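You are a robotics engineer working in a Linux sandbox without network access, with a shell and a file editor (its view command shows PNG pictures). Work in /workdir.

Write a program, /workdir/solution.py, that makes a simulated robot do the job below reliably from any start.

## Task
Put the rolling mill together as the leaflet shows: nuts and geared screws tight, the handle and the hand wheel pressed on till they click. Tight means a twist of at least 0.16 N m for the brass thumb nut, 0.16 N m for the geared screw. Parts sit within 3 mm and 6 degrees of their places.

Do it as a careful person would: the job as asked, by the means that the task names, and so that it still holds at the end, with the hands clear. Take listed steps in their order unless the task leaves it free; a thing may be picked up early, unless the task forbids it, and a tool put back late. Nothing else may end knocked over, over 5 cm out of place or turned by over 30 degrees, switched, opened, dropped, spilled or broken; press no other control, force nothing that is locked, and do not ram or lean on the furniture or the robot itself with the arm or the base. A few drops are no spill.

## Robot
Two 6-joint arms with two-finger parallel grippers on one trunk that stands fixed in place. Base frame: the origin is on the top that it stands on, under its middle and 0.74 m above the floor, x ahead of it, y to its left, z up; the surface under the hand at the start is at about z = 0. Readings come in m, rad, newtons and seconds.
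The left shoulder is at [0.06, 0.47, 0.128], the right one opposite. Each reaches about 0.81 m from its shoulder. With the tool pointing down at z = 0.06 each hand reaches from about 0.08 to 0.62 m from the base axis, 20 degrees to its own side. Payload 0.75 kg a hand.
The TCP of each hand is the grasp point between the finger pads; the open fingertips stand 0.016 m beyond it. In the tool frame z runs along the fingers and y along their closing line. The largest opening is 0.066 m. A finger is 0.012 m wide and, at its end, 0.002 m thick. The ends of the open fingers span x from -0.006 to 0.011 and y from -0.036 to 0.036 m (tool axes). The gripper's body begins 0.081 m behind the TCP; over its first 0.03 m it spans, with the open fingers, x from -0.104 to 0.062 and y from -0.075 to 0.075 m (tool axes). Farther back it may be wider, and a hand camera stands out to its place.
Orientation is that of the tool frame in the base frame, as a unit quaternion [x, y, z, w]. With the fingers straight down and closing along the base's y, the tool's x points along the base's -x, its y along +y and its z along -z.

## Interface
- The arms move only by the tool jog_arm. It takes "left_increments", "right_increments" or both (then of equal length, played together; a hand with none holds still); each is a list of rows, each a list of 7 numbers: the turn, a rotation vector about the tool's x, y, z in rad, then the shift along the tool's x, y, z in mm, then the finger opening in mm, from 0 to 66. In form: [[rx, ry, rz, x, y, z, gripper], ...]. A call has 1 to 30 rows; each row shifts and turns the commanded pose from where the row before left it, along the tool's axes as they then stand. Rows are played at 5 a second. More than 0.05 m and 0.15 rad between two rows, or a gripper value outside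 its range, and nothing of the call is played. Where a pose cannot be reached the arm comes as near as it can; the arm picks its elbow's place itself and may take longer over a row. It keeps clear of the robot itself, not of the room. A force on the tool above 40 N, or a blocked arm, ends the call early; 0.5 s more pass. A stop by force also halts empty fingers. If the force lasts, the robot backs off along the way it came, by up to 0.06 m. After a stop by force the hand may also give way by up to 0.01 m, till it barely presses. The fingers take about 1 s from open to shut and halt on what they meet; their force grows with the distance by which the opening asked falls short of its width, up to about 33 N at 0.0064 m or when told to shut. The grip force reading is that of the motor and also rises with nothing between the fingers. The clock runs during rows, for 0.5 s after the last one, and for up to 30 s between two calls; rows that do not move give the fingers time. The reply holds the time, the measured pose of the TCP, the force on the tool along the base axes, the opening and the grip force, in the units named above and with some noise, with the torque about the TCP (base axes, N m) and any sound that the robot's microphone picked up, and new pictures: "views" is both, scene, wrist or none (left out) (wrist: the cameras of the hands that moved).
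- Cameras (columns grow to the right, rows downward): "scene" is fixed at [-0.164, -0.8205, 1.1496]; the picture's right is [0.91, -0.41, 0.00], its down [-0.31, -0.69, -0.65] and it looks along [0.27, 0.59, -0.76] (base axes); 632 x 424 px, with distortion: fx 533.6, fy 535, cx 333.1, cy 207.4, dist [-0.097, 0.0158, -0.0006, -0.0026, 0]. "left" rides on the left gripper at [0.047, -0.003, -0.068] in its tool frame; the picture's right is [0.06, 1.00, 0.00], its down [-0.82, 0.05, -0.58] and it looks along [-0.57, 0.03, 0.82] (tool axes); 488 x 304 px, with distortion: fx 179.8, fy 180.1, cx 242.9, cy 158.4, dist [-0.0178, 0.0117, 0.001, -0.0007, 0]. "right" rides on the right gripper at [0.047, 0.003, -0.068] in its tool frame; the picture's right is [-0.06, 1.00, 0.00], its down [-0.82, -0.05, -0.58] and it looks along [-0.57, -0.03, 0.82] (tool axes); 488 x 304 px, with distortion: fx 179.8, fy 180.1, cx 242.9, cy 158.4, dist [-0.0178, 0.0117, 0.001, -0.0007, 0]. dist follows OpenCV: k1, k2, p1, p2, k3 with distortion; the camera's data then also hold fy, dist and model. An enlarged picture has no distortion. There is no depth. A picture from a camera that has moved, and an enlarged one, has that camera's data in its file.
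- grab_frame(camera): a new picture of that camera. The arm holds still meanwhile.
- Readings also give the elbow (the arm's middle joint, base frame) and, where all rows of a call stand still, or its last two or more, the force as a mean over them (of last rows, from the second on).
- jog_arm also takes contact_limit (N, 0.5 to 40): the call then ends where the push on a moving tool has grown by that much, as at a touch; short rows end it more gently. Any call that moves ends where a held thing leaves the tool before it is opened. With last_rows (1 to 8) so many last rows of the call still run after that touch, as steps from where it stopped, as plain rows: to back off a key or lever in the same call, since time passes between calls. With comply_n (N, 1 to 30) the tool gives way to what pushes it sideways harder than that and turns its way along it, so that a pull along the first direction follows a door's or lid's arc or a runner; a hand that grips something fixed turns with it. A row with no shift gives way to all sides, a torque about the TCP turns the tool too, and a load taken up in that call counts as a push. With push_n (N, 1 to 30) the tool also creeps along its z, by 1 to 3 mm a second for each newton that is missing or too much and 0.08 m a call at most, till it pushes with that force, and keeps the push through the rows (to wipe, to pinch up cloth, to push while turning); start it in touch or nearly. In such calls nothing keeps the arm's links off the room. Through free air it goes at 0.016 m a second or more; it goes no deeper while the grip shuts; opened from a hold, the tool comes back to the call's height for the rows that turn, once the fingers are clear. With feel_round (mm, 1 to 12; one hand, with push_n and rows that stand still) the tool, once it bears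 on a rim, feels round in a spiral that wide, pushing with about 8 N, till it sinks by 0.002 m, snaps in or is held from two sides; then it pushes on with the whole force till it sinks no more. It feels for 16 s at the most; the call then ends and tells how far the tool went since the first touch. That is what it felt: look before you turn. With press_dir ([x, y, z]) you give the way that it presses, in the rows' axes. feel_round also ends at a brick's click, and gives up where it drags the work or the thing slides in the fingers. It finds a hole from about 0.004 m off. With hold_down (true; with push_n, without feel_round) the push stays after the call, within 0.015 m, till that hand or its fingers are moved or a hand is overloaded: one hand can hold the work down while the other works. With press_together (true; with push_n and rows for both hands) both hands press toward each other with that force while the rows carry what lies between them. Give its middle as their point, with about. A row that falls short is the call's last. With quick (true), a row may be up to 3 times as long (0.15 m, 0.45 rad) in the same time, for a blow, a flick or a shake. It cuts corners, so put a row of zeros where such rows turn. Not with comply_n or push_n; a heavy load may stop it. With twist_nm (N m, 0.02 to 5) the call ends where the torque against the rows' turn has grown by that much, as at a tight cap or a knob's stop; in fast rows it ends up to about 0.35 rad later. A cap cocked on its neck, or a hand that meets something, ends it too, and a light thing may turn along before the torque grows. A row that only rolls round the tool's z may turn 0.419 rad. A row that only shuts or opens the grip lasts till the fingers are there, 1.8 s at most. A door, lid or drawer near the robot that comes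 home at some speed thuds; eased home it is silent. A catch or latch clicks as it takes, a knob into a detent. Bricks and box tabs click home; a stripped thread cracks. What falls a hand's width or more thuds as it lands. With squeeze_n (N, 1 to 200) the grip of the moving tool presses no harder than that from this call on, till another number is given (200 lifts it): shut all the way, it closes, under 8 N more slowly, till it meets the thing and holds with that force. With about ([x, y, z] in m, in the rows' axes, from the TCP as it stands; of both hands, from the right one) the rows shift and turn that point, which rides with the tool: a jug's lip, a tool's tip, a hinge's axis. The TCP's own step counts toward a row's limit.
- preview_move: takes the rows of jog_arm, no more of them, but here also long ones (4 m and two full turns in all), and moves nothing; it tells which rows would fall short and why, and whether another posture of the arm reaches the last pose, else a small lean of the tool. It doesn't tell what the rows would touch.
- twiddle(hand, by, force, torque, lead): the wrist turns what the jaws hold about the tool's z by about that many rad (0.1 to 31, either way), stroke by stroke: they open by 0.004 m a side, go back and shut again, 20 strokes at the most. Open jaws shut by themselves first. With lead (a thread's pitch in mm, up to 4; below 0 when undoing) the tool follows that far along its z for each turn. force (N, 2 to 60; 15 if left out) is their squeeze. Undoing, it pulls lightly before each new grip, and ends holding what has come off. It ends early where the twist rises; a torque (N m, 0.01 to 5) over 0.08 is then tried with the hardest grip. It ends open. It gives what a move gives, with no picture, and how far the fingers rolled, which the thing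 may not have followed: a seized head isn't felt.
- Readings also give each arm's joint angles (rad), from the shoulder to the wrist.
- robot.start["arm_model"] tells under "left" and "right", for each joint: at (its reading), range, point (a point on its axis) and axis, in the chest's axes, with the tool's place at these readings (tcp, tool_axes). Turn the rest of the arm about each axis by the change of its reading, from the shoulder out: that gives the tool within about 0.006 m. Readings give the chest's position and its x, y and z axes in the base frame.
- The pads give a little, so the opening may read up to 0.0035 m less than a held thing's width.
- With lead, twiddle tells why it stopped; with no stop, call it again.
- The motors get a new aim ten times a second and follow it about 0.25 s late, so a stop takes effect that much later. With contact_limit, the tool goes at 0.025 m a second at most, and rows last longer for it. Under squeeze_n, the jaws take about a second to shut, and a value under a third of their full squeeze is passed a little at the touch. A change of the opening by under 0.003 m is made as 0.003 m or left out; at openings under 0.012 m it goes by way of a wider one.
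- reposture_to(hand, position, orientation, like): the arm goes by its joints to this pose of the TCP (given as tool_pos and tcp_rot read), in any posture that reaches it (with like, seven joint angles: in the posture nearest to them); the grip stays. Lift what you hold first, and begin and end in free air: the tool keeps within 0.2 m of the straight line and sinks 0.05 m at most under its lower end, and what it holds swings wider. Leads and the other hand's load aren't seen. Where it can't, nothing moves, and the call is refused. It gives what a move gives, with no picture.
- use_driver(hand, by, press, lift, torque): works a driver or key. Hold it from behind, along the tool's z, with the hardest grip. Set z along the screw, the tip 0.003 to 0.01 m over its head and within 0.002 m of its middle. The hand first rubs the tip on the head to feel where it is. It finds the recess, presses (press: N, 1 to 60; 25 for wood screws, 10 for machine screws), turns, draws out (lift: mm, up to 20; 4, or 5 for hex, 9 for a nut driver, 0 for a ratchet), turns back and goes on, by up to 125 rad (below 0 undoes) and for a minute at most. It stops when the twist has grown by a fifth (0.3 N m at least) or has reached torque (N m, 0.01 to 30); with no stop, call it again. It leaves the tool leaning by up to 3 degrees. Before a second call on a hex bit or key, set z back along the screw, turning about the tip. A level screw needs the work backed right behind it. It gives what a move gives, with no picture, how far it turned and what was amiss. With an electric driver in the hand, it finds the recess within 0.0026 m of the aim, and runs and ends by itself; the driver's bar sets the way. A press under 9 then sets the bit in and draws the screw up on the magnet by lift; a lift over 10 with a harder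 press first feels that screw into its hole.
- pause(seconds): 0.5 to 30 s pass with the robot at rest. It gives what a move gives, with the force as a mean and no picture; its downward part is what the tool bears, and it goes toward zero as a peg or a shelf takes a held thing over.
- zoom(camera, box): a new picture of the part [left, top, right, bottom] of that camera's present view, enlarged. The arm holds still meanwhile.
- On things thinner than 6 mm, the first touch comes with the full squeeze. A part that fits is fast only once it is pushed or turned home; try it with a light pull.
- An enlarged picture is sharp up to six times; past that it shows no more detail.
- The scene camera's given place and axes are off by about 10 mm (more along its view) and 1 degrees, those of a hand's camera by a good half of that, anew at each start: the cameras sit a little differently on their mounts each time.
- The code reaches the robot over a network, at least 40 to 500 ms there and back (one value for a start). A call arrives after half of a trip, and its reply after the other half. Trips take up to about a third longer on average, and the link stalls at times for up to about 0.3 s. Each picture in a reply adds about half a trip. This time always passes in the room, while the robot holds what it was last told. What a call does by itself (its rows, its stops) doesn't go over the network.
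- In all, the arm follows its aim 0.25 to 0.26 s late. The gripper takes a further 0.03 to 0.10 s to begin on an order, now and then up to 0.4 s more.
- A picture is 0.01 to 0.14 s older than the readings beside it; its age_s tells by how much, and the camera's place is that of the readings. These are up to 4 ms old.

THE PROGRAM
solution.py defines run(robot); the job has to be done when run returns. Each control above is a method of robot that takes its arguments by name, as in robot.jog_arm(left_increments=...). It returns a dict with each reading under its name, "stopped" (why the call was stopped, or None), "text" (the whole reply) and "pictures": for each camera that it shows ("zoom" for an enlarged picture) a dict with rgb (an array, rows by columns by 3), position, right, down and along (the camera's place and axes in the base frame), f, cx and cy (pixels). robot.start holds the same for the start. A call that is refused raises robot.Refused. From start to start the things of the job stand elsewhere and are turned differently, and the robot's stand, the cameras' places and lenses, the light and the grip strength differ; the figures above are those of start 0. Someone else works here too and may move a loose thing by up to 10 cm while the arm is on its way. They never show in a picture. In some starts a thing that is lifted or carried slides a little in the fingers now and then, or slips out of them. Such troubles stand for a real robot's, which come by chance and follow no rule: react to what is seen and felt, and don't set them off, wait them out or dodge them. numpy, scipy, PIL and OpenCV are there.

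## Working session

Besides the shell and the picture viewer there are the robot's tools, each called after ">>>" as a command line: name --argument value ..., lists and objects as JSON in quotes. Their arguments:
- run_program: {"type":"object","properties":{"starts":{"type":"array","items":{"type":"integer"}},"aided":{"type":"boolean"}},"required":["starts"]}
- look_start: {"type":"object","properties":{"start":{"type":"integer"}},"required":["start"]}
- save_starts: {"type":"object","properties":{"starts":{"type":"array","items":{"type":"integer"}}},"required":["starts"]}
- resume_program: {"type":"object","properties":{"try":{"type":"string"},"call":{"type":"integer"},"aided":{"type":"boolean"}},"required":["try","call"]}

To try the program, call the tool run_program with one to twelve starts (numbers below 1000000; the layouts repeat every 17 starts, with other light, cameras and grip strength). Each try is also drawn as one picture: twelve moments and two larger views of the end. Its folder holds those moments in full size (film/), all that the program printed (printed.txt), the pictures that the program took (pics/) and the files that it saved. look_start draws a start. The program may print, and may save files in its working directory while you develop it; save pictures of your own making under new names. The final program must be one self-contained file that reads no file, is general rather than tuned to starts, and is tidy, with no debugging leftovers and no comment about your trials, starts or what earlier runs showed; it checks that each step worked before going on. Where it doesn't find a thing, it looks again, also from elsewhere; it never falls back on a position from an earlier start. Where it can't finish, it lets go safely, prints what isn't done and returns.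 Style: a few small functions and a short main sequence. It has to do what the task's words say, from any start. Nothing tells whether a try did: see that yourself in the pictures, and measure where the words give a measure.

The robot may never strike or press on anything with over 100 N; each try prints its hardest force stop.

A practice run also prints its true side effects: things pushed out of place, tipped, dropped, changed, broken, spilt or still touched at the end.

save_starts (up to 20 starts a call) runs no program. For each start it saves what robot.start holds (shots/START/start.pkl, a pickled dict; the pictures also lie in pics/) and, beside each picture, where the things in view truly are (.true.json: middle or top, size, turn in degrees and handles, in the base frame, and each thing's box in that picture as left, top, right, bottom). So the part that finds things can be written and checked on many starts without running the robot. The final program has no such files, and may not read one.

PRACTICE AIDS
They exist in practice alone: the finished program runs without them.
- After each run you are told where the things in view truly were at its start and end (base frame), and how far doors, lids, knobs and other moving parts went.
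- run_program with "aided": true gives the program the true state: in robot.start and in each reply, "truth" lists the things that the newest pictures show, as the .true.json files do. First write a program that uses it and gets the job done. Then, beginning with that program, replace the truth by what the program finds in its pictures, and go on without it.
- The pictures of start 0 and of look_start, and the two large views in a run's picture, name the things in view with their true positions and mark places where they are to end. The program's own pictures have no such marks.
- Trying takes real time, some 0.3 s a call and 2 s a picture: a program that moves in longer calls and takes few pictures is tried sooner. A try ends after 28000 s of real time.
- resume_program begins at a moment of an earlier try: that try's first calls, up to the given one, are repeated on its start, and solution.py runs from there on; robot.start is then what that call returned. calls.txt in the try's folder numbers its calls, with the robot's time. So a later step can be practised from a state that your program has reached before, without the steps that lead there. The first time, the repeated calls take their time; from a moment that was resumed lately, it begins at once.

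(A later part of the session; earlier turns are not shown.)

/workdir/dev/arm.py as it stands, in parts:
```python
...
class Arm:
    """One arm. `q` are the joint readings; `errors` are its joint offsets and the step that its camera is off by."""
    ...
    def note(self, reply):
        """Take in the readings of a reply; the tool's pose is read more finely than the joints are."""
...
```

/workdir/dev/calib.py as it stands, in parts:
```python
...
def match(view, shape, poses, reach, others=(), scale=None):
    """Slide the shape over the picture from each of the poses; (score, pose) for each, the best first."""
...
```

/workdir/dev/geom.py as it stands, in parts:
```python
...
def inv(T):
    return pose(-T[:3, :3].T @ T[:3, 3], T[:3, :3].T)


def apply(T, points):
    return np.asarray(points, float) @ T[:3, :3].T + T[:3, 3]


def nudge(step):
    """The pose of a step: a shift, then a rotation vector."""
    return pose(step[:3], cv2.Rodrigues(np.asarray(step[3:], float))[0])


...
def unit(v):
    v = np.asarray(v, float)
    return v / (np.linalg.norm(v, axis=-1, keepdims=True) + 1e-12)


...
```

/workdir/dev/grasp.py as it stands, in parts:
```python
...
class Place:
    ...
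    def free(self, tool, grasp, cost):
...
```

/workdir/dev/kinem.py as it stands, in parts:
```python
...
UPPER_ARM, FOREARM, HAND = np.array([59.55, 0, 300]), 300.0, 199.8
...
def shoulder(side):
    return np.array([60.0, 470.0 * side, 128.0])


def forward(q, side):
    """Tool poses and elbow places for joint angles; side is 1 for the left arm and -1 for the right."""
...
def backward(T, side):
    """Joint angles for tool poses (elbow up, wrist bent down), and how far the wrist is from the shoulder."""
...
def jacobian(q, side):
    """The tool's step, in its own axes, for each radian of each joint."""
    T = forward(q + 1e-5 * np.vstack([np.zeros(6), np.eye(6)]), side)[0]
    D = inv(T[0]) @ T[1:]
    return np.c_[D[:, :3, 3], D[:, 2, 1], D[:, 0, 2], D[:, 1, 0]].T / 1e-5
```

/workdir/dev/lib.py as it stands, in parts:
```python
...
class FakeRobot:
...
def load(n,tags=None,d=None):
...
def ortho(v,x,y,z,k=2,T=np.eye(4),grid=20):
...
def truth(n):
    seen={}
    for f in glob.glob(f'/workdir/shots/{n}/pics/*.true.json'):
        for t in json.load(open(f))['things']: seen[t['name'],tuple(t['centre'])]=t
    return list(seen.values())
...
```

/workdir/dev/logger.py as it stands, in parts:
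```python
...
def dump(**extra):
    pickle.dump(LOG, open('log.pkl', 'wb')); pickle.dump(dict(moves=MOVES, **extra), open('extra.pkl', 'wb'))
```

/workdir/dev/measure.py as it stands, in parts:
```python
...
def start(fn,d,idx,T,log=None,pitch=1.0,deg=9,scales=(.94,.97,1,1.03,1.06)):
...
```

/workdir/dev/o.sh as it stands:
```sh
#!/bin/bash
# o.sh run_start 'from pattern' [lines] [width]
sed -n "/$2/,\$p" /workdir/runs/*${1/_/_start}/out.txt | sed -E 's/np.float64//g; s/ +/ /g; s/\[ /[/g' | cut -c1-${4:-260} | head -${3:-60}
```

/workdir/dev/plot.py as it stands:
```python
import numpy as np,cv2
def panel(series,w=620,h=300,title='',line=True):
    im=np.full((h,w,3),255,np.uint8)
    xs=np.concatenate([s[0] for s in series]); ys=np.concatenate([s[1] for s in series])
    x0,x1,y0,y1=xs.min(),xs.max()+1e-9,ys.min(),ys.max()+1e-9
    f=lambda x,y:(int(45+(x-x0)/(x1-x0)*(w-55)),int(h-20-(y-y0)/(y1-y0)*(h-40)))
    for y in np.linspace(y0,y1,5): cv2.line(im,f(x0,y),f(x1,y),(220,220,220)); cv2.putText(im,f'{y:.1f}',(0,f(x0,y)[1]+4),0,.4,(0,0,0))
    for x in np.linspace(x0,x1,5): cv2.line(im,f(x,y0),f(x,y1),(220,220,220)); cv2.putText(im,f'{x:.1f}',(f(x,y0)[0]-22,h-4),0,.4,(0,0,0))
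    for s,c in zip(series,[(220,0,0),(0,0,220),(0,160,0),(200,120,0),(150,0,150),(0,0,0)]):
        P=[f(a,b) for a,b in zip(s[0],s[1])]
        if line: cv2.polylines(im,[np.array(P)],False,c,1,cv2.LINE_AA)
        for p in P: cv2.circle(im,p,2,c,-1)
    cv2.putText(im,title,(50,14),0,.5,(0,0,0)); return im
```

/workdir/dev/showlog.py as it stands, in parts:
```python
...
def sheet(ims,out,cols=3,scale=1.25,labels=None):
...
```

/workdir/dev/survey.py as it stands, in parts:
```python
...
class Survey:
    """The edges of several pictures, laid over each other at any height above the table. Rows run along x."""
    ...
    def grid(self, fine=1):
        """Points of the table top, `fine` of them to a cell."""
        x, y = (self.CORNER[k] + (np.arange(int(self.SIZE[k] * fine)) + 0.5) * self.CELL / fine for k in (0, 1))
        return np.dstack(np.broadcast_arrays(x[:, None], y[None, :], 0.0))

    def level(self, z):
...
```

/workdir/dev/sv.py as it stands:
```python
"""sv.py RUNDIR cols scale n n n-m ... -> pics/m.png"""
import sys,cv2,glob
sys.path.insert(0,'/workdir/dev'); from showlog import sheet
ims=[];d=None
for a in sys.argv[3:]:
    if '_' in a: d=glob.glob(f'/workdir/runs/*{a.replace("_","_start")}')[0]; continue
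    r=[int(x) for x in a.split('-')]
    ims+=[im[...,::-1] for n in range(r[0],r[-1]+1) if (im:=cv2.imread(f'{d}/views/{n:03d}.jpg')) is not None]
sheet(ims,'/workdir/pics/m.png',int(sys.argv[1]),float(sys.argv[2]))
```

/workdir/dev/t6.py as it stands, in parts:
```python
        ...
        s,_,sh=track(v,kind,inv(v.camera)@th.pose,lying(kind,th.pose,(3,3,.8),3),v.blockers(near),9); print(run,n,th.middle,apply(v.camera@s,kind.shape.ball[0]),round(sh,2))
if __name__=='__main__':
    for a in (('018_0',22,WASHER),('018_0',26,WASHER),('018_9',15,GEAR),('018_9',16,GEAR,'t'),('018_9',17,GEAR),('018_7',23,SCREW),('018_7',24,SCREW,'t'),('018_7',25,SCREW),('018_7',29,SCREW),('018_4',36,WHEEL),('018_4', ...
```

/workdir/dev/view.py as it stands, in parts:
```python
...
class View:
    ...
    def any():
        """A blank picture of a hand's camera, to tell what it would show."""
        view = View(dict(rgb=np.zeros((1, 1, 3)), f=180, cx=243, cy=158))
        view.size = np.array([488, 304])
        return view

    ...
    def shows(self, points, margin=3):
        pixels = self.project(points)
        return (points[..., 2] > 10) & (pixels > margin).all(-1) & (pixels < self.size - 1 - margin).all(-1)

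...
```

```bash
cd /workdir/dev; python3 sv.py 3 0.7 019_0 37 41 45 47 48 49; python3 - <<'E'
import pickle
f=open('/workdir/runs/019_start0/jogs.pkl','rb')
try:
  while 1:
    n,name,k,r=pickle.load(f)
    if n in (127,130,157,158,159,160,163,164,165): print(n,name,{a:(len(b) if isinstance(b,list) else b) for a,b in k.items()},r['time'],r['left_tool_pos'],r['left_grip_width'],r['left_finger_force'],r['left_ft_force'],r['stopped'])
    if n in (130,158): print(r['text'][-700:]); print([a for a in r if not a.startswith(('left','right'))])
except EOFError: pass
E
```

```text
127 jog_arm {'left_increments': 9, 'contact_limit': 14} 263.4 [0.2555, 0.0942, 0.1544] 0.0209 33.3 [-0.4, 1.4, 4.1] stopped in row 3 (left hand): the force on the tool changed by as much as was asked; the commanded pose now lies on the row's line, as far along as the tool got
130 twiddle {'hand': 'left', 'by': 6.3, 'torque': 0.22, 'lead': 1.5} 313.9 [0.2565, 0.0915, 0.1475] 0.0659 0.1 [-1.8, 0.7, -0.2] None
.08, 1.12, -0.44]
left_wrist_torque: [-0.09, -0.03, -0.03]
left_grip_width: 0.0659
left_finger_force: 0.1
left_joint angles: [1.094, 0.199, 0.0, 1.587, -0.007, 1.279, -0.03]
left_elbow: [0.114, 0.365, 0.4101]
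right_tool_pos: [0.2996, -0.4073, 0.2923]
right_tcp_rot: [-0.026, 0.997, -0.004, -0.076]
right_ft_force: [-0.7, 0.0, -0.1]
right_mean force: [-0.02, 0.03, 0.12]
right_wrist_torque: [-0.02, 0.01, -0.02]
right_grip_width: 0.0338
right_finger_force: 0.1
right_joint angles: [0.236, -0.251, 0.0, 1.634, 0.026, 1.909, 0.19]
right_elbow: [0.0431, -0.474, 0.4328]
chest position: [0.0001, 0.0, 0.1279]
chest axes: [[1.0, 0.0, 0.0], [0.0, 1.0, 0.0], [0.0, 0.0, 1.0]]
fingers rolled: 6.301
strokes: 4
['stopped', 'text', 'time', 'chest position', 'chest axes', 'fingers rolled', 'strokes']
157 jog_arm {'left_increments': 5} 473.8 [0.2559, 0.0948, 0.1487] 0.0536 0.2 [3.1, -4.8, 0.0] None
158 twiddle {'hand': 'left', 'by': 6.3, 'torque': 0.22, 'lead': 1.5} 500.9 [0.2475, 0.1012, 0.1408] 0.0202 12.6 [-3.7, 4.2, -2.4] the grip shut on nothing
: [0.13, -0.05, -0.05]
left_grip_width: 0.0202
left_finger_force: 12.6
left_joint angles: [1.105, 0.206, 0.0, 1.597, -0.009, 1.33, 0.496]
left_elbow: [0.1139, 0.3632, 0.4091]
right_tool_pos: [0.2996, -0.4074, 0.2923]
right_tcp_rot: [-0.026, 0.997, -0.003, -0.076]
right_ft_force: [0.1, 0.2, -0.3]
right_mean force: [0.02, -0.09, -0.23]
right_wrist_torque: [-0.02, -0.01, 0.01]
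right_grip_width: 0.0338
right_finger_force: 0.1
right_joint angles: [0.236, -0.251, 0.0, 1.634, 0.026, 1.909, 0.19]
right_elbow: [0.0431, -0.474, 0.4328]
chest position: [0.0001, 0.0, 0.1279]
chest axes: [[1.0, 0.0, 0.0], [0.0, 1.0, 0.0], [0.0, 0.0, 1.0]]
fingers rolled: 2.618
strokes: 2
stopped: the grip shut on nothing
['stopped', 'text', 'time', 'chest position', 'chest axes', 'fingers rolled', 'strokes']
159 jog_arm {'left_increments': 10} 503.8 [0.2594, 0.0991, 0.1518] 0.0194 30.0 [-5.1, 10.7, -12.3] None
160 jog_arm {'left_increments': 5} 505.7 [0.2597, 0.0967, 0.1559] 0.0191 28.2 [-2.5, 8.0, -13.2] None
163 jog_arm {'left_increments': 5} 508.9 [0.2575, 0.0957, 0.157] 0.0187 27.0 [-0.6, 5.1, -13.1] None
164 jog_arm {'left_increments': 4} 510.6 [0.2549, 0.0933, 0.1615] 0.018 24.6 [0.4, 2.9, -13.4] None
165 jog_arm {'left_increments': 3} 512.6 [0.2534, 0.0932, 0.1775] 0.0198 0.0 [0.8, -0.8, -1.7] None
```

View /workdir/pics/m.png

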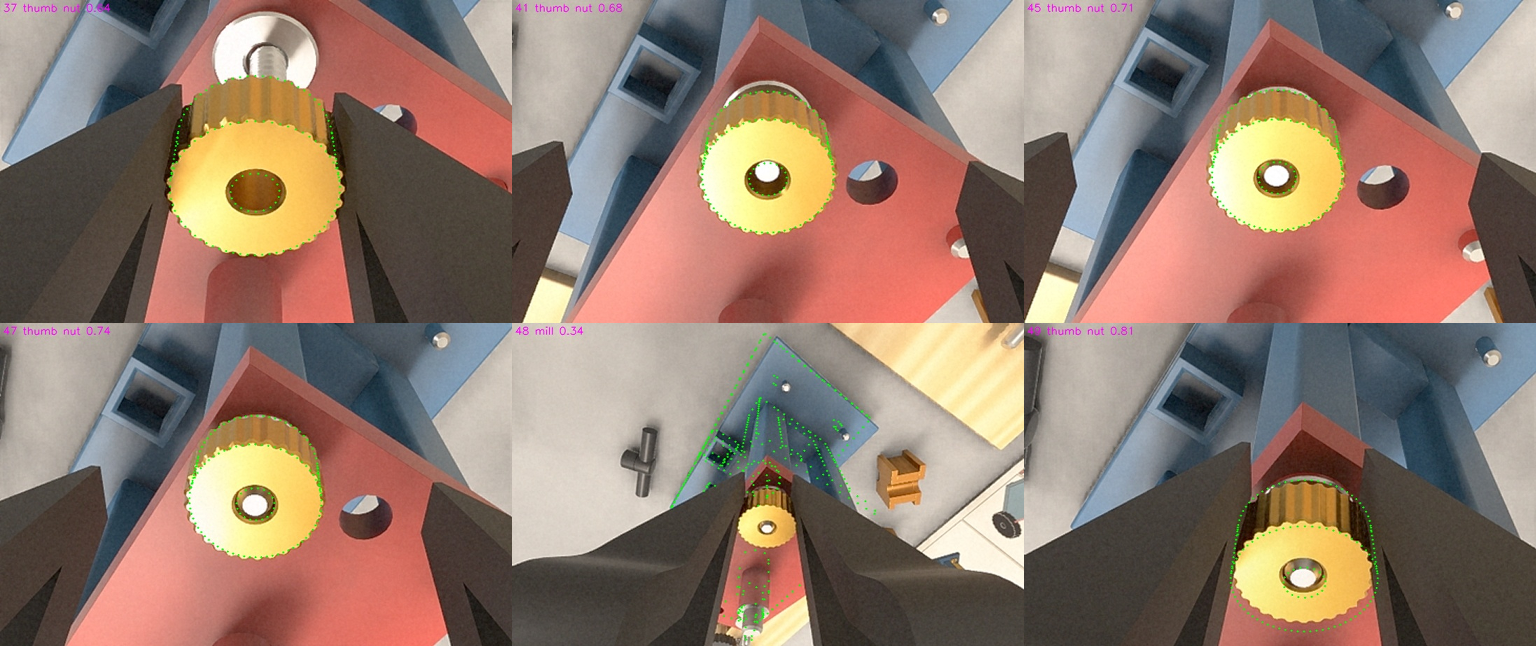

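```bash
cd /workdir/dev; cat sag2.py; python3 - <<'E'
import pickle,glob,re,collections
c=collections.Counter()
for p in glob.glob('/workdir/runs/01[89]*/jogs.pkl'):
  f=open(p,'rb')
  try:
    while 1:
      n,name,k,r=pickle.load(f)
      for l in r['text'].split('\n'):
        if not re.match(r'(time|left_|right_|chest)',l): c[re.sub(r'-?[\d.]+','#',l)[:330].replace('right','left')]+=1
  except EOFError: pass
for l,n in c.most_common(): print(n,l)
E
```

```text
from lib import *
rows=pickle.load(open('/tmp/sag.pkl','rb'))
keys=sorted({r[:2] for r in rows}); K=len(keys)
A=[];b=[]
def feats(q,side):
    T,el=forward(q,side); w=T[:3,3]-HAND*T[:3,2]; sh=shoulder(side); u=unit((w-sh)*[1,1,0])
    F=np.zeros((6,14))
    F[1,0]=(w-sh)@u/1000; F[1,1]=(el-sh)@u/1000; F[1,2]=T[:3,2]@u
    F[2,3]=(w-el)@u/1000; F[2,4]=T[:3,2]@u
    J=jacobian(q,side); ax=T[:3,:3]@J[3:]
    F[3,5]=ax[:,3]@np.cross(T[:3,2],-Z); F[4,6]=ax[:,4]@np.cross(T[:3,2],-Z)
    return F[:,:7],T,J
for r in rows:
    F,T,J=feats(r[2],r[1]); k=keys.index(r[:2])
    Ad=np.zeros((6,6)); Ti=inv(T)@pose((320,140*r[1],240)); Ad[:3,:3]=Ad[3:,3:]=Ti[:3,:3]; Ad[:3,3:]=np.cross(Ti[:3,3],Ti[:3,:3],axis=0)
    O=np.zeros((6,6*K)); O[:,6*k:6*k+6]=np.linalg.solve(J,Ad)
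    A.append(np.c_[F,np.diag(np.sign(r[4])*(np.abs(r[4])>0.002)),O]); b.append(r[3])
A=np.array(A);b=np.array(b)
x=np.linalg.lstsq(A.reshape(-1,A.shape[2]),b.ravel(),rcond=None)[0]
print('grav',1000*x[:7],'band',1000*x[7:13]); res=b-A@x; print('res',1000*res.std(0))
for k,key in enumerate(keys):
    m=np.array([r[:2]==key for r in rows]); S=np.array([np.diag(a[:,7:13]) for a in A[m]])
    bd=x[7:13]+(res[m]*S).sum(0)/(S*S).sum(0); rr=res[m]-(bd-x[7:13])*S
    print(key,1000*bd,1000*rr.std(0),x[13+6*k:16+6*k])
880 left joints allow a turn about the tool's z of: [#, #]
47 stops so far: #, the hardest at # N
27 stopped in row # (left hand): the force on the tool passed its limit at # N (the readings are from after the stop); the commanded pose is now the measured one
26 the left tool went since the first touch: [#, #, #]
21 stopped in row # (left hand): it sank and bears again, or is held from two sides; the commanded pose is now the measured one
8 fingers rolled: #
8 strokes: #
2 stopped: the jaws are shut, and hold nothing
1 heard: thud
1 heard: snap
1 stopped in row # (left hand): the held thing left the tool; the commanded pose is now the measured one
1 stopped in row # (left hand): the force on the tool changed by as much as was asked; the commanded pose now lies on the row's line, as far along as the tool got
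1 stopped: the grip shut on nothing
```

```bash
cd /workdir/dev; cat > sag3.py <<'E'
from lib import *
def logs(p):
    f=open(p,'rb')
    try:
        while 1: yield pickle.load(f)
    except EOFError: return
def collect(paths):
  D=[]; seg=0
  for p in paths:
    n0=int(p.split('start')[1].split('/')[0]); rb=FakeRobot(n0); arms={n:Arm(rb,n) for n in ('left','right')}
    C={n:forward(a.q,a.side)[0] for n,a in arms.items()}; anchor=dict(C); S={}
    for n in C: seg+=1; S[n]=seg
    for i,name,k,r in logs(p):
        n='left' if 'left_increments' in k or k.get('hand')=='left' else 'right'; a=arms[n]; q0=a.q; a.note(r)
        if name!='jog_arm' or r['stopped'] or 'push_n' in k:
            C[n]=anchor[n]=forward(a.q,a.side)[0]; seg+=1; S[n]=seg; fresh='measured one' in (r['stopped'] or '')
            continue
        c0=backward(C[n],a.side)[0]; cs=[c0]
        for w in k[n+'_increments']: C[n]=C[n]@nudge(np.r_[w[3:6],w[:3]]); cs.append(backward(C[n],a.side)[0])
        T=forward(a.q,a.side)[0]; J=jacobian(a.q,a.side)
        tau=J.T@np.r_[T[:3,:3].T@np.array(r[n+'_ft_force'])/1000,T[:3,:3].T@np.array(r[n+'_wrist_torque'])]
        D.append(dict(run=p.split('/')[-2],i=i,seg=S[n],side=a.side,q=a.q,q0=q0,cs=np.array(cs),e=cs[-1]-a.q,tau=tau,anchor=anchor[n],held=r[n+'_finger_force']>15,T=T,J=J))
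  return D
if __name__=='__main__':
  D=collect(sorted(glob.glob('/workdir/runs/01[89]*/jogs.pkl'))); pickle.dump(D,open('/tmp/D.pkl','wb'))
  import collections; cnt=collections.Counter(d['seg'] for d in D); D=[d for d in D if cnt[d['seg']]>=8]; keys=sorted({d['seg'] for d in D}); K=len(keys); print(len(D),K)
  A=[];b=[]
  for d in D:
    T,el=forward(d['q'],d['side']); w=T[:3,3]-HAND*T[:3,2]; sh=shoulder(d['side']); u=unit((w-sh)*[1,1,0]); F=np.zeros((6,7)); J=d['J']
    F[1,0]=(w-sh)@u/1000; F[1,1]=(el-sh)@u/1000; F[1,2]=T[:3,2]@u; F[2,3]=(w-el)@u/1000; F[2,4]=T[:3,2]@u
    ax=T[:3,:3]@J[3:]; F[3,5]=ax[:,3]@np.cross(T[:3,2],-Z); F[4,6]=ax[:,4]@np.cross(T[:3,2],-Z)
    Ad=np.zeros((6,6)); Ti=inv(T)@d['anchor']; Ad[:3,:3]=Ad[3:,3:]=Ti[:3,:3]; Ad[:3,3:]=np.cross(Ti[:3,3],Ti[:3,:3],axis=0)
    O=np.zeros((6,6*K)); k=keys.index(d['seg']); O[:,6*k:6*k+6]=np.linalg.solve(J,Ad)
    A.append(np.c_[F,np.diag(d['tau']),O]); b.append(d['e'])
  A=np.array(A);b=np.array(b); W=np.ones(b.shape)
  for it in range(5):
    x=np.linalg.lstsq((A*W[...,None]).reshape(-1,A.shape[2]),(b*W).ravel(),rcond=None)[0]; res=b-A@x; W=1/np.sqrt(1+(res/.002)**2)
  print('grav',1000*x[:7],'compliance mrad/Nm',1000*x[7:13]); print('res mad',1480*np.median(abs(res),0),'std',1000*res.std(0)); print('tau std',np.std([d['tau'] for d in D],0))
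  for k,key in enumerate(keys):
    m=np.array([d['seg']==key for d in D]); d=D[m.argmax()]; t=np.array([d['tau'] for d in D])[m]
    print(d['run'],d['side'],d['i'],m.sum(),1480*np.median(abs(res[m]),0),'dk',1000*((res[m]*t).sum(0)/(t*t).sum(0))[:3],(x[13+6*k:19+6*k]*[1,1,1,1000,1000,1000]).round(1))
E
python3 sag3.py | cut -c1-200 | head -34
```

```text
693 21
grav [-28.02 -14.87 -19.42 -23.52  -1.25  -9.    -1.74] compliance mrad/Nm [ -2.15  -4.26  -4.17 -10.25   0.01 -27.95]
res mad [ 2.68 14.18  6.34  3.11  5.51  4.31] std [ 2.93 12.05  6.58  3.62  5.56  4.66]
tau std [0.31 1.44 1.3  0.28 0.87 0.03]
018_start0 1 1 17 [ 4.34 11.35  6.64  3.51  7.33  3.62] dk [-2.21 -0.51 -1.64] [  0.1   0.9   5.2 -11.    9.7  -0.2]
018_start0 -1 2 91 [ 3.14 11.84  7.86  2.95  6.03  4.3 ] dk [ 0.17  0.91 -2.01] [-0.6  0.6  8.5 15.8 13.8 -1.5]
018_start0 -1 164 22 [ 2.19 14.73  7.47  3.35  5.74  6.93] dk [-4.28  2.77 -2.29] [ 8.   0.8 12.2  0.9 30.4 -0.5]
018_start4 1 2 13 [2.19 5.31 3.39 5.01 3.02 2.39] dk [ 4.68 -3.87 -0.14] [ 1.3  0.3  5.2 14.9 11.6  0.6]
018_start4 -1 1 30 [ 3.83 12.02  7.98  3.09  5.12  6.82] dk [-2.66 -3.6  -0.63] [-0.4  0.1  6.6  5.8 16.8  0.9]
018_start4 1 21 58 [ 2.83 16.07  6.64  2.63  5.37  4.32] dk [1.45 0.61 0.51] [-2.5 -3.3  5.1 17.8 -9.7  0.5]
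018_start7 -1 2 65 [ 2.7  11.3   6.26  3.74  5.09  4.01] dk [ 2.   -2.23  0.04] [-1.4  0.6  5.9  8.9 11.7 -1.7]
018_start9 1 2 20 [2.07 8.57 8.16 2.6  6.65 4.1 ] dk [0.23 0.62 0.33] [ -0.9  -1.6   7.5 -15.8  13.4   2.3]
018_start9 -1 1 29 [ 1.79 14.64  5.81  3.62  5.    5.9 ] dk [ 2.03 -1.26  1.13] [ 0.1 -0.1  6.7 11.4 12.1  0.6]
018_start9 -1 67 15 [ 2.08 19.95  2.75  1.93  6.34  1.77] dk [ 0.66  2.18 -0.21] [ 4.4  0.1 14.4  2.  31.2 -1.4]
018_start9 -1 87 8 [ 2.6   8.47  2.52  1.45 12.99  1.6 ] dk [-1.12  0.88 -0.51] [ 5.3  0.3  8.9  1.8 22.4 -0.2]
018_start9 -1 98 17 [3.4  5.72 4.85 5.01 8.61 4.47] dk [ 1.81  1.47 -0.4 ] [ 8.9  0.8 11.6  1.3 26.8 -2.3]
019_start0 1 1 18 [2.15 8.75 4.87 3.4  4.5  3.1 ] dk [-1.18  0.09 -0.31] [  2.7  -0.2   4.1 -10.7  11.1   0.4]
019_start0 -1 13 17 [ 2.73 16.04  5.75  2.88  2.54  6.47] dk [-1.6  -6.16 -0.21] [  2.4   0.3  10.9 -19.1  12.6   3.3]
019_start0 -1 38 21 [ 2.16 13.56  8.34  3.09  4.71  6.26] dk [0.82 0.9  0.66] [ 4.4  0.4 10.3 -9.5 20.9  0.7]
019_start0 -1 71 16 [1.3  9.34 5.83 3.67 5.42 4.81] dk [1.44 5.36 3.23] [ 7.3  0.  13.7 -3.  25.7 -0.5]
019_start4 1 2 113 [ 2.42 14.88  5.95  3.08  5.38  3.42] dk [ 0.54 -0.55  0.66] [ 0.9  0.9  6.2  1.  18.3 -1. ]
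019_start4 -1 1 17 [2.05 8.35 5.04 4.05 4.49 4.63] dk [ 3.51 -5.68 -1.77] [-0.3 -0.5  7.3  9.6 16.9  3.1]
019_start7 -1 2 34 [ 2.22 21.32  8.32  2.96  7.2   5.41] dk [-0.01  3.1   0.62] [-0.4 -0.5  3.8  7.1  5.4 -2.2]
019_start7 -1 53 24 [ 3.44 24.38  7.93  3.02  6.01  3.06] dk [-4.04  7.33  0.16] [ 7.3  0.5 16.9 -1.4 32.7 -0.8]
019_start9 -1 2 48 [ 3.66 18.71  4.64  3.68  4.18  3.98] dk [-2.01  0.36  1.33] [-0.7 -0.5  8.2 14.2 12.8  0.1]
```

```bash
cd /workdir/dev; cat > sag4.py <<'E'
from lib import *
import collections
from plot import panel
D=pickle.load(open('/tmp/D.pkl','rb'))
cnt=collections.Counter(d['seg'] for d in D); D=[d for d in D if cnt[d['seg']]>=8]; keys=sorted({d['seg'] for d in D}); K=len(keys)
A=[];b=[];free=[]
for d in D:
    T,el=forward(d['q'],d['side']); w=T[:3,3]-HAND*T[:3,2]; sh=shoulder(d['side']); u=unit((w-sh)*[1,1,0]); F=np.zeros((6,9)); J=d['J']
    F[1,0]=(w-sh)@u/1000; F[1,1]=(el-sh)@u/1000; F[1,2]=T[:3,2]@u; F[2,3]=(w-el)@u/1000; F[2,4]=T[:3,2]@u
    ax=T[:3,:3]@J[3:]; F[3,5]=ax[:,3]@np.cross(T[:3,2],-Z); F[4,6]=ax[:,4]@np.cross(T[:3,2],-Z)
    Ad=np.zeros((6,6)); Ti=inv(T)@d['anchor']; Ad[:3,:3]=Ad[3:,3:]=Ti[:3,:3]; Ad[:3,3:]=np.cross(Ti[:3,3],Ti[:3,:3],axis=0)
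    O=np.zeros((6,6*K)); k=keys.index(d['seg']); O[:,6*k:6*k+6]=np.linalg.solve(J,Ad)
    cs=d['cs']; s=np.zeros(6)
    for a,c in zip(cs,cs[1:]): s=np.clip(s+(c-a)/np.array([3,10,6,3,4,4])*1000,-1,1)
    moved=(np.abs(d['q']-d['q0'])>.002)&(np.abs(s)>.99); d['s']=s; d['moved']=moved
    F[1,7]=s[1]*F[1,0]; F[2,8]=s[2]*F[2,3]
    A.append(np.c_[F,np.diag(s),O]); b.append(d['e']); free.append(moved)
A=np.array(A);b=np.array(b); free=np.array(free); W=free*1.+.02
for it in range(5):
    x=np.linalg.lstsq((A*W[...,None]).reshape(-1,A.shape[2]),(b*W).ravel(),rcond=None)[0]; res=b-A@x; W=(free+.02)/np.sqrt(1+(res/.002)**2)
print('grav',1000*x[:9],'band',1000*x[9:15]); print('res mad',[round(1480*np.median(abs(res[free[:,j],j])),1) for j in range(6)],free.sum(0))
for k,key in enumerate(keys):
    m=np.array([d['seg']==key for d in D]); d=D[m.argmax()]; S=np.array([d['s'] for d in D])[m]*free[m]
    db=(res[m]*S).sum(0)/(S*S).sum(0); rr=res[m]-db*S
    if m.sum()>25: print(d['run'],d['side'],m.sum(),'band+',1000*db,'res',np.array([1480*np.median(abs(rr[free[m][:,j],j])) for j in range(6)]))
# residual against size of the move
dq=np.array([d['q']-d['q0'] for d in D]); S=np.array([d['s'] for d in D])
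for j in range(5):
    print(j,[f'{1000*np.mean((res*S)[m,j]):.1f}/{1000*np.std((res*S)[m,j]):.1f}' for lo,hi in ((.002,.005),(.005,.015),(.015,.05),(.05,.2),(.2,3)) if (m:=free[:,j]&(abs(dq[:,j])>lo)&(abs(dq[:,j])<hi)).any()])
E
python3 sag4.py
```

```text
grav [-34.24 -21.62  -7.2  -30.61  -0.01  -9.26  -1.65  28.19 -12.72] band [ 2.05  0.98 10.68  1.92  2.88  2.71]
res mad [np.float64(1.8), np.float64(3.6), np.float64(4.5), np.float64(2.6), np.float64(4.4), np.float64(3.8)] [274 392 511 384 544 421]
018_start0 -1 91 band+ [-0.02 -0.98  2.1  -0.02  0.55  0.34] res [2.57 3.44 4.02 2.72 4.33 3.46]
018_start4 -1 30 band+ [ 1.14  0.65  0.59 -0.48 -0.34  1.36] res [2.13 1.91 3.8  2.98 3.33 2.6 ]
018_start4 1 58 band+ [-0.38 -1.34 -2.7  -0.21 -0.95  0.22] res [1.27 5.15 4.72 2.04 4.59 4.11]
018_start7 -1 65 band+ [-0.05  0.57 -0.43  0.47  1.17 -0.41] res [2.52 2.98 4.18 3.51 3.64 4.1 ]
018_start9 -1 29 band+ [-1.15 -1.57 -0.65  0.61 -0.48  1.1 ] res [1.54 4.3  3.03 2.64 2.94 4.8 ]
019_start4 1 113 band+ [ 0.18 -0.68 -1.65 -0.16  0.16 -0.33] res [1.65 4.21 4.71 2.2  5.39 2.87]
019_start7 -1 34 band+ [0.32 0.4  0.55 0.17 0.92 0.34] res [1.61 4.94 6.5  2.88 6.04 2.9 ]
019_start9 -1 48 band+ [ 0.98  2.08 -2.64  3.6  -1.1  -0.39] res [1.75 3.39 4.34 6.75 4.28 3.68]
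0 ['0.9/2.3', '0.1/1.8', '-0.5/2.4', '-0.6/2.1', '-0.1/2.7']
1 ['-3.5/7.0', '-1.6/6.1', '0.2/5.7', '-0.1/3.6', '-0.5/4.2']
2 ['2.2/7.7', '0.5/6.6', '-0.7/6.3', '-0.6/5.1', '0.3/6.6']
3 ['0.2/5.3', '0.2/4.8', '1.9/8.8', '-0.2/5.1', '0.4/2.3']
4 ['-0.0/3.6', '0.1/4.9', '0.1/5.6', '0.0/4.4', '0.2/4.6']
```

```bash
cd /workdir/dev; ./o.sh 019_4 'PLAN pressure' 14 170;  python3 sv.py 3 0.7 019_4 43-49 52 56
```

```text
[147 301s v42] PLAN pressure block [459. 71. 9.] left 1.2 w 29.2 tilt 8 7 drop 9.333333333333334 direct
[150 311s v43] identify pressure block ('pressure block', 0.82, array([0.55, -0.81, 0.09]), 0)
[154 318s v44] at part 0.85 [-0.6 -0. -0.2 -0. 0. 0.3] [-0.4 -1.5 -1. ]
[155 320s v44] gripped 28.5 of 29.2 force 33.1
[157 322s v45] in hand True 0.89 28.5 [0.1 -0. 0.2 0. -0. -0.3]
[161 329s v47] look (True, True) mill 0.5 [-0.9 -0.1 0.7 0.2 -0. 0.1] load 0.89 [0. 0.1 -0. -0.4 -0.1 0. ] [-0.13 1. 36.9 ]
[162 332s v47] near [-1.07 -0.13 28.45] 0.14
[163 333s v47] trim [0.02 -0.44 29.65] 0.18
[164 335s v47] trim [2.04 1.42 29.97] 0.76
[165 337s v47] down [0.62 0.39 22.16] entry 27 [2.2 -4.4 -0.6]
[166 339s v47] lower [0.54 0.57 11.64] to 9.333333333333334 [-0.2 -0.3 0.8]
[167 340s v47] lower [0.62 -0.03 11.24] to 9.333333333333334 [-2.1 5.6 2.2]
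[172 347s v49] confirm True 0.8 [-0.12 -0.47 5.4 ] 2.4
[172 347s v49] checkpoint 6
```

View /workdir/pics/m.png

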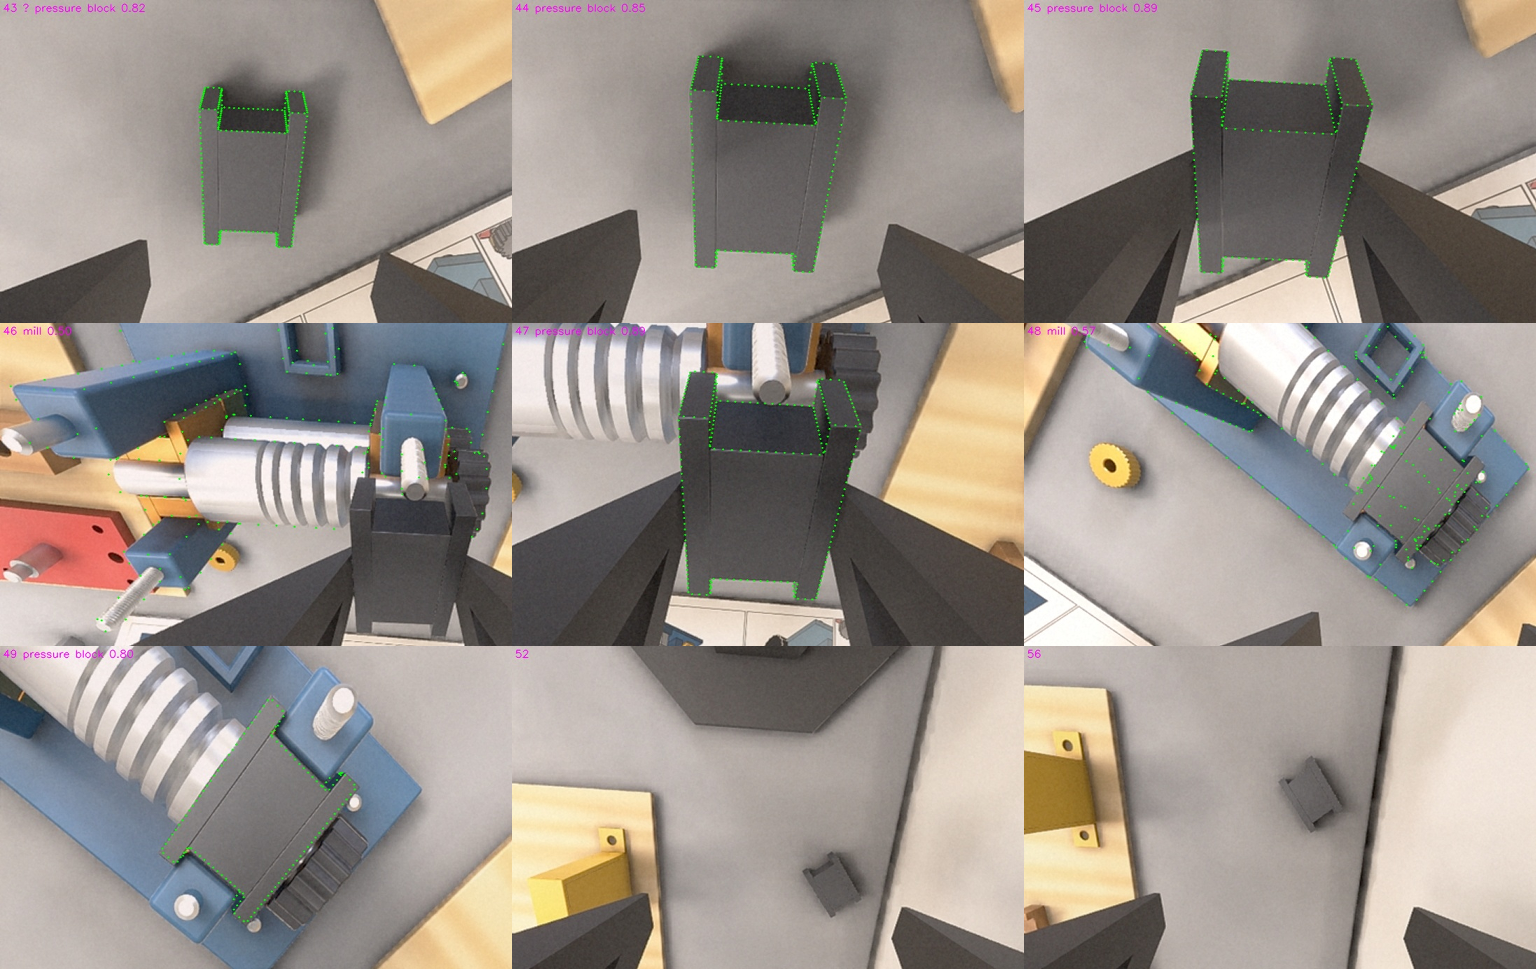

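```bash
cd /workdir/dev; python3 -c "
from lib import *
ims=[FakeRobot(n).start['pictures']['scene']['rgb'] for n in (0,4,6,11,13,16)]
sheet(ims,'/workdir/pics/m.png',3,.8)"
```

```text
(no output)
```

View /workdir/pics/m.png

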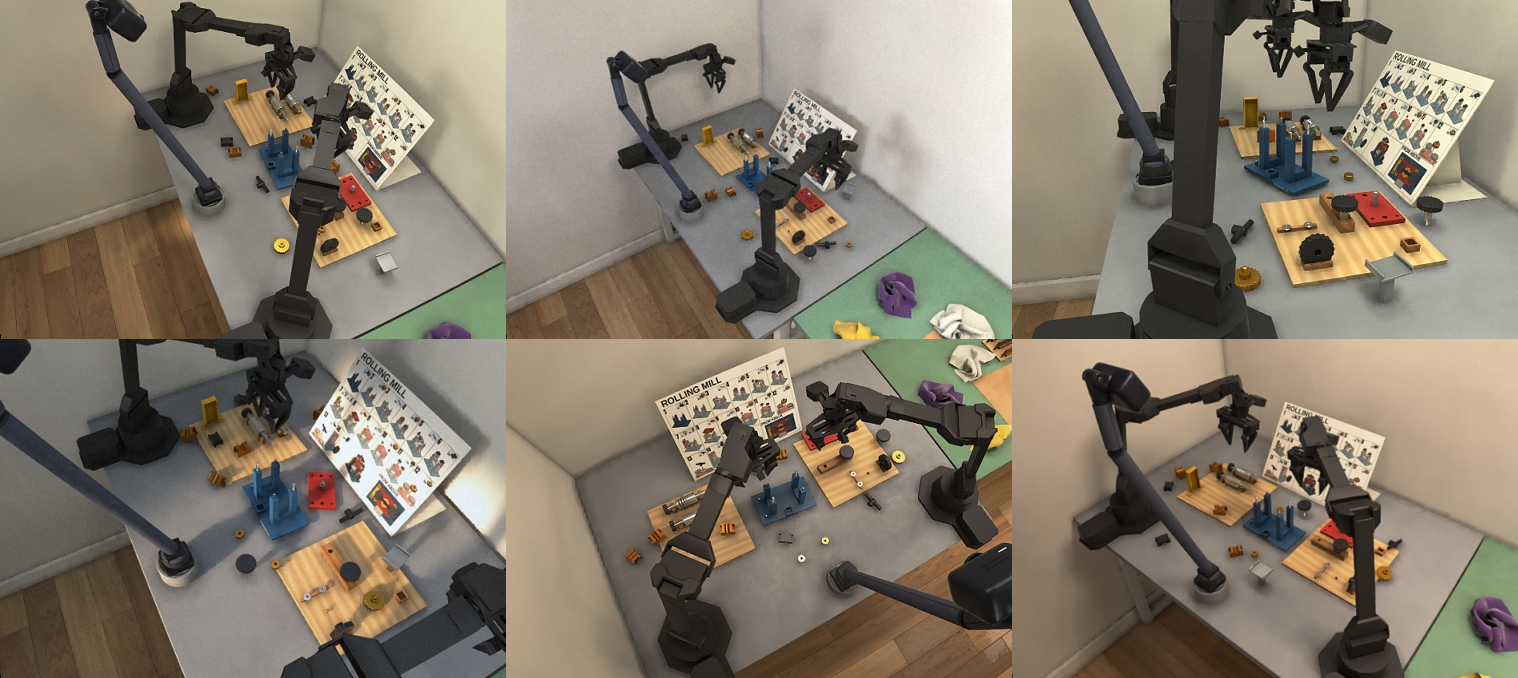

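```bash
cd /workdir/dev; python3 -c "
from lib import *
ims=[]
for n in (0,2,4,6,8,11,13,14):
    V,F=load(n,['survey'])
    x,y=(380,800),(480,720)
    v=max(V,key=lambda v:v.shows(apply(inv(v.camera),np.array([[a,b,0] for a in range(400,800,20) for b in range(500,700,20)]))).sum())
    ims.append(ortho(v,x,y,0,k=.8,grid=50))
sheet(ims,'/workdir/pics/m.png',8,1)"
```

```text
(no output)
```

View /workdir/pics/m.png

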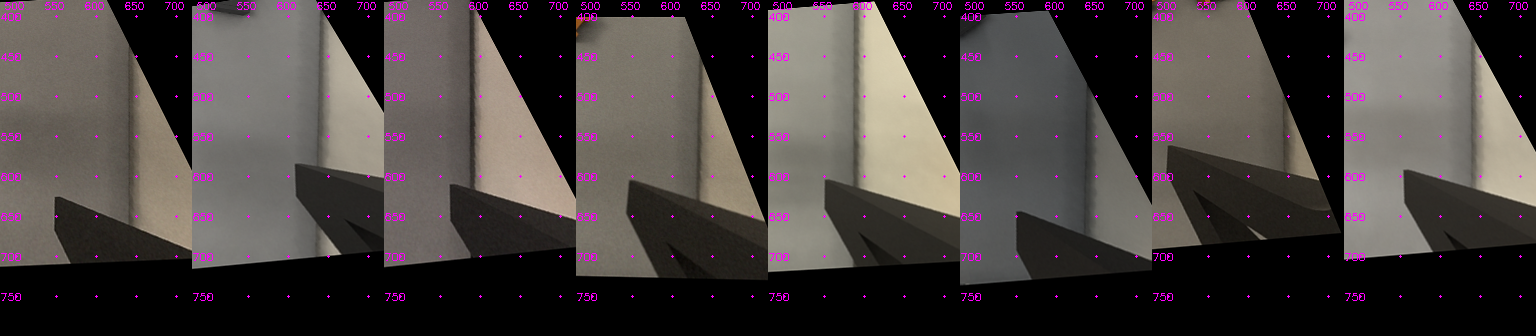

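```bash
cd /workdir/dev; cat > t8.py <<'E'
from lib import *
def rd(n): return sorted(glob.glob(f'/workdir/runs/01[012]_start{n}'))[-1]
Survey.CORNER,Survey.SIZE=np.array([-60.,-700.]),(470,700)
for n in range(17):
    V,F=load(n,['survey'],rd(n)); s=Survey(V,[]); L=s.level(0)/255; g=s.grid()
    xs,ys=g[:,0,0],g[0,:,1]
    py=L[0][(xs>200)&(xs<640)].mean(0); px=L[4][:,(abs(ys)>290)&(abs(ys)<520)].mean(1)
    def peaks(p,c,m):
        k=[i for i in np.flatnonzero(m) if p[i]==p[max(i-4,0):i+5].max()]; k=sorted(k,key=lambda i:-p[i])[:3]; return [(int(c[i]),round(float(p[i]),2)) for i in k]
    g=[t for t in truth(n) if t['name'] in('grooved roller',)]
    print(n,peaks(py,ys,ys>545),peaks(px,xs,xs>640),peaks(py,ys,ys<-520)[:2],g and g[0]['centre'])
E
python3 t8.py
```

```text
Traceback (most recent call last):
  File "/workdir/dev/t8.py", line 5, in <module>
    V,F=load(n,['survey'],rd(n)); s=Survey(V,[]); L=s.level(0)/255; g=s.grid()
        ~~~~^^^^^^^^^^^^^^^^^^^^
  File "/workdir/dev/lib.py", line 11, in load
    d=d or rundir(n); L=pickle.load(open(d+'/log.pkl','rb')); st=pickle.load(open(d+'/extra.pkl','rb'))['state']
                                    ~~~~^^^^^^^^^^^^^^^^^^^
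FileNotFoundError: [Errno 2] No such file or directory: '/workdir/runs/012_start0/log.pkl'
```

```bash
cd /workdir; ls; ls dev; wc -l dev/*.py | tail -80; cat dev/mk.sh
```

```text
dev
montage.py
pics
runs
shots
solution.py
start0
arm.py
cal1.pkl
cal1.py
cal2.py
calib.py
devlib.py
dry.py
e1.py
e2.py
e3.py
e4.py
e5.py
e6.py
e7.py
ed.py
explore_lib.py
fr1.py
geom.py
grasp.py
harness.py
head.py
kin.py
kin2.py
kinds.py
kinem.py
lib.py
logger.py
lv.py
m_blocks.py
m_board.py
m_cog.py
m_cog2.py
m_fing.py
m_frame.py
m_han.py
m_leaf.py
m_rest.py
meas2.py
measure.py
mk.sh
mock.py
o.sh
parts.py
plan.py
plot.py
sag.py
sag2.py
sag3.py
sag4.py
shape.py
showlog.py
sight.py
start.py
steps.py
survey.py
sv.py
t1.py
t2.py
t3.py
t4.py
t5.py
t6.py
t7.py
t8.py
tp.py
tp2.py
view.py
world.py
world0.pkl
world1.pkl
world10.pkl
world11.pkl
world12.pkl
world13.pkl
world14.pkl
world2.pkl
world3.pkl
world4.pkl
world5.pkl
world6.pkl
world7.pkl
world8.pkl
world9.pkl
x1.py
x2.py
   173 dev/arm.py
    20 dev/cal1.py
    25 dev/cal2.py
   101 dev/calib.py
    28 dev/devlib.py
    19 dev/dry.py
    14 dev/e1.py
    17 dev/e2.py
    33 dev/e3.py
    28 dev/e4.py
    21 dev/e5.py
    40 dev/e6.py
    81 dev/e7.py
     2 dev/ed.py
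    68 dev/explore_lib.py
    19 dev/fr1.py
    47 dev/geom.py
   152 dev/grasp.py
    91 dev/harness.py
     8 dev/head.py
    31 dev/kin.py
    25 dev/kin2.py
    73 dev/kinds.py
    51 dev/kinem.py
    52 dev/lib.py
    23 dev/logger.py
    13 dev/lv.py
    21 dev/m_blocks.py
    48 dev/m_board.py
    13 dev/m_cog.py
    33 dev/m_cog2.py
    32 dev/m_fing.py
    23 dev/m_frame.py
    28 dev/m_han.py
    15 dev/m_leaf.py
    55 dev/m_rest.py
    45 dev/meas2.py
    56 dev/measure.py
    23 dev/mock.py
   184 dev/parts.py
   213 dev/plan.py
    13 dev/plot.py
    20 dev/sag.py
    24 dev/sag2.py
    41 dev/sag3.py
    29 dev/sag4.py
   129 dev/shape.py
    16 dev/showlog.py
    57 dev/sight.py
   121 dev/start.py
    32 dev/steps.py
   164 dev/survey.py
     9 dev/sv.py
    10 dev/t1.py
    10 dev/t2.py
    21 dev/t3.py
    14 dev/t4.py
    11 dev/t5.py
    16 dev/t6.py
    12 dev/t7.py
    11 dev/t8.py
    23 dev/tp.py
    18 dev/tp2.py
   139 dev/view.py
   130 dev/world.py
    81 dev/x1.py
    21 dev/x2.py
  3216 total
#!/bin/bash
# mk.sh experiment.py -> solution.py with the harness
cd /workdir/dev; cat head.py geom.py kinem.py shape.py view.py parts.py kinds.py arm.py calib.py survey.py sight.py grasp.py world.py steps.py start.py plan.py harness.py "$@" > ../solution.py
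```

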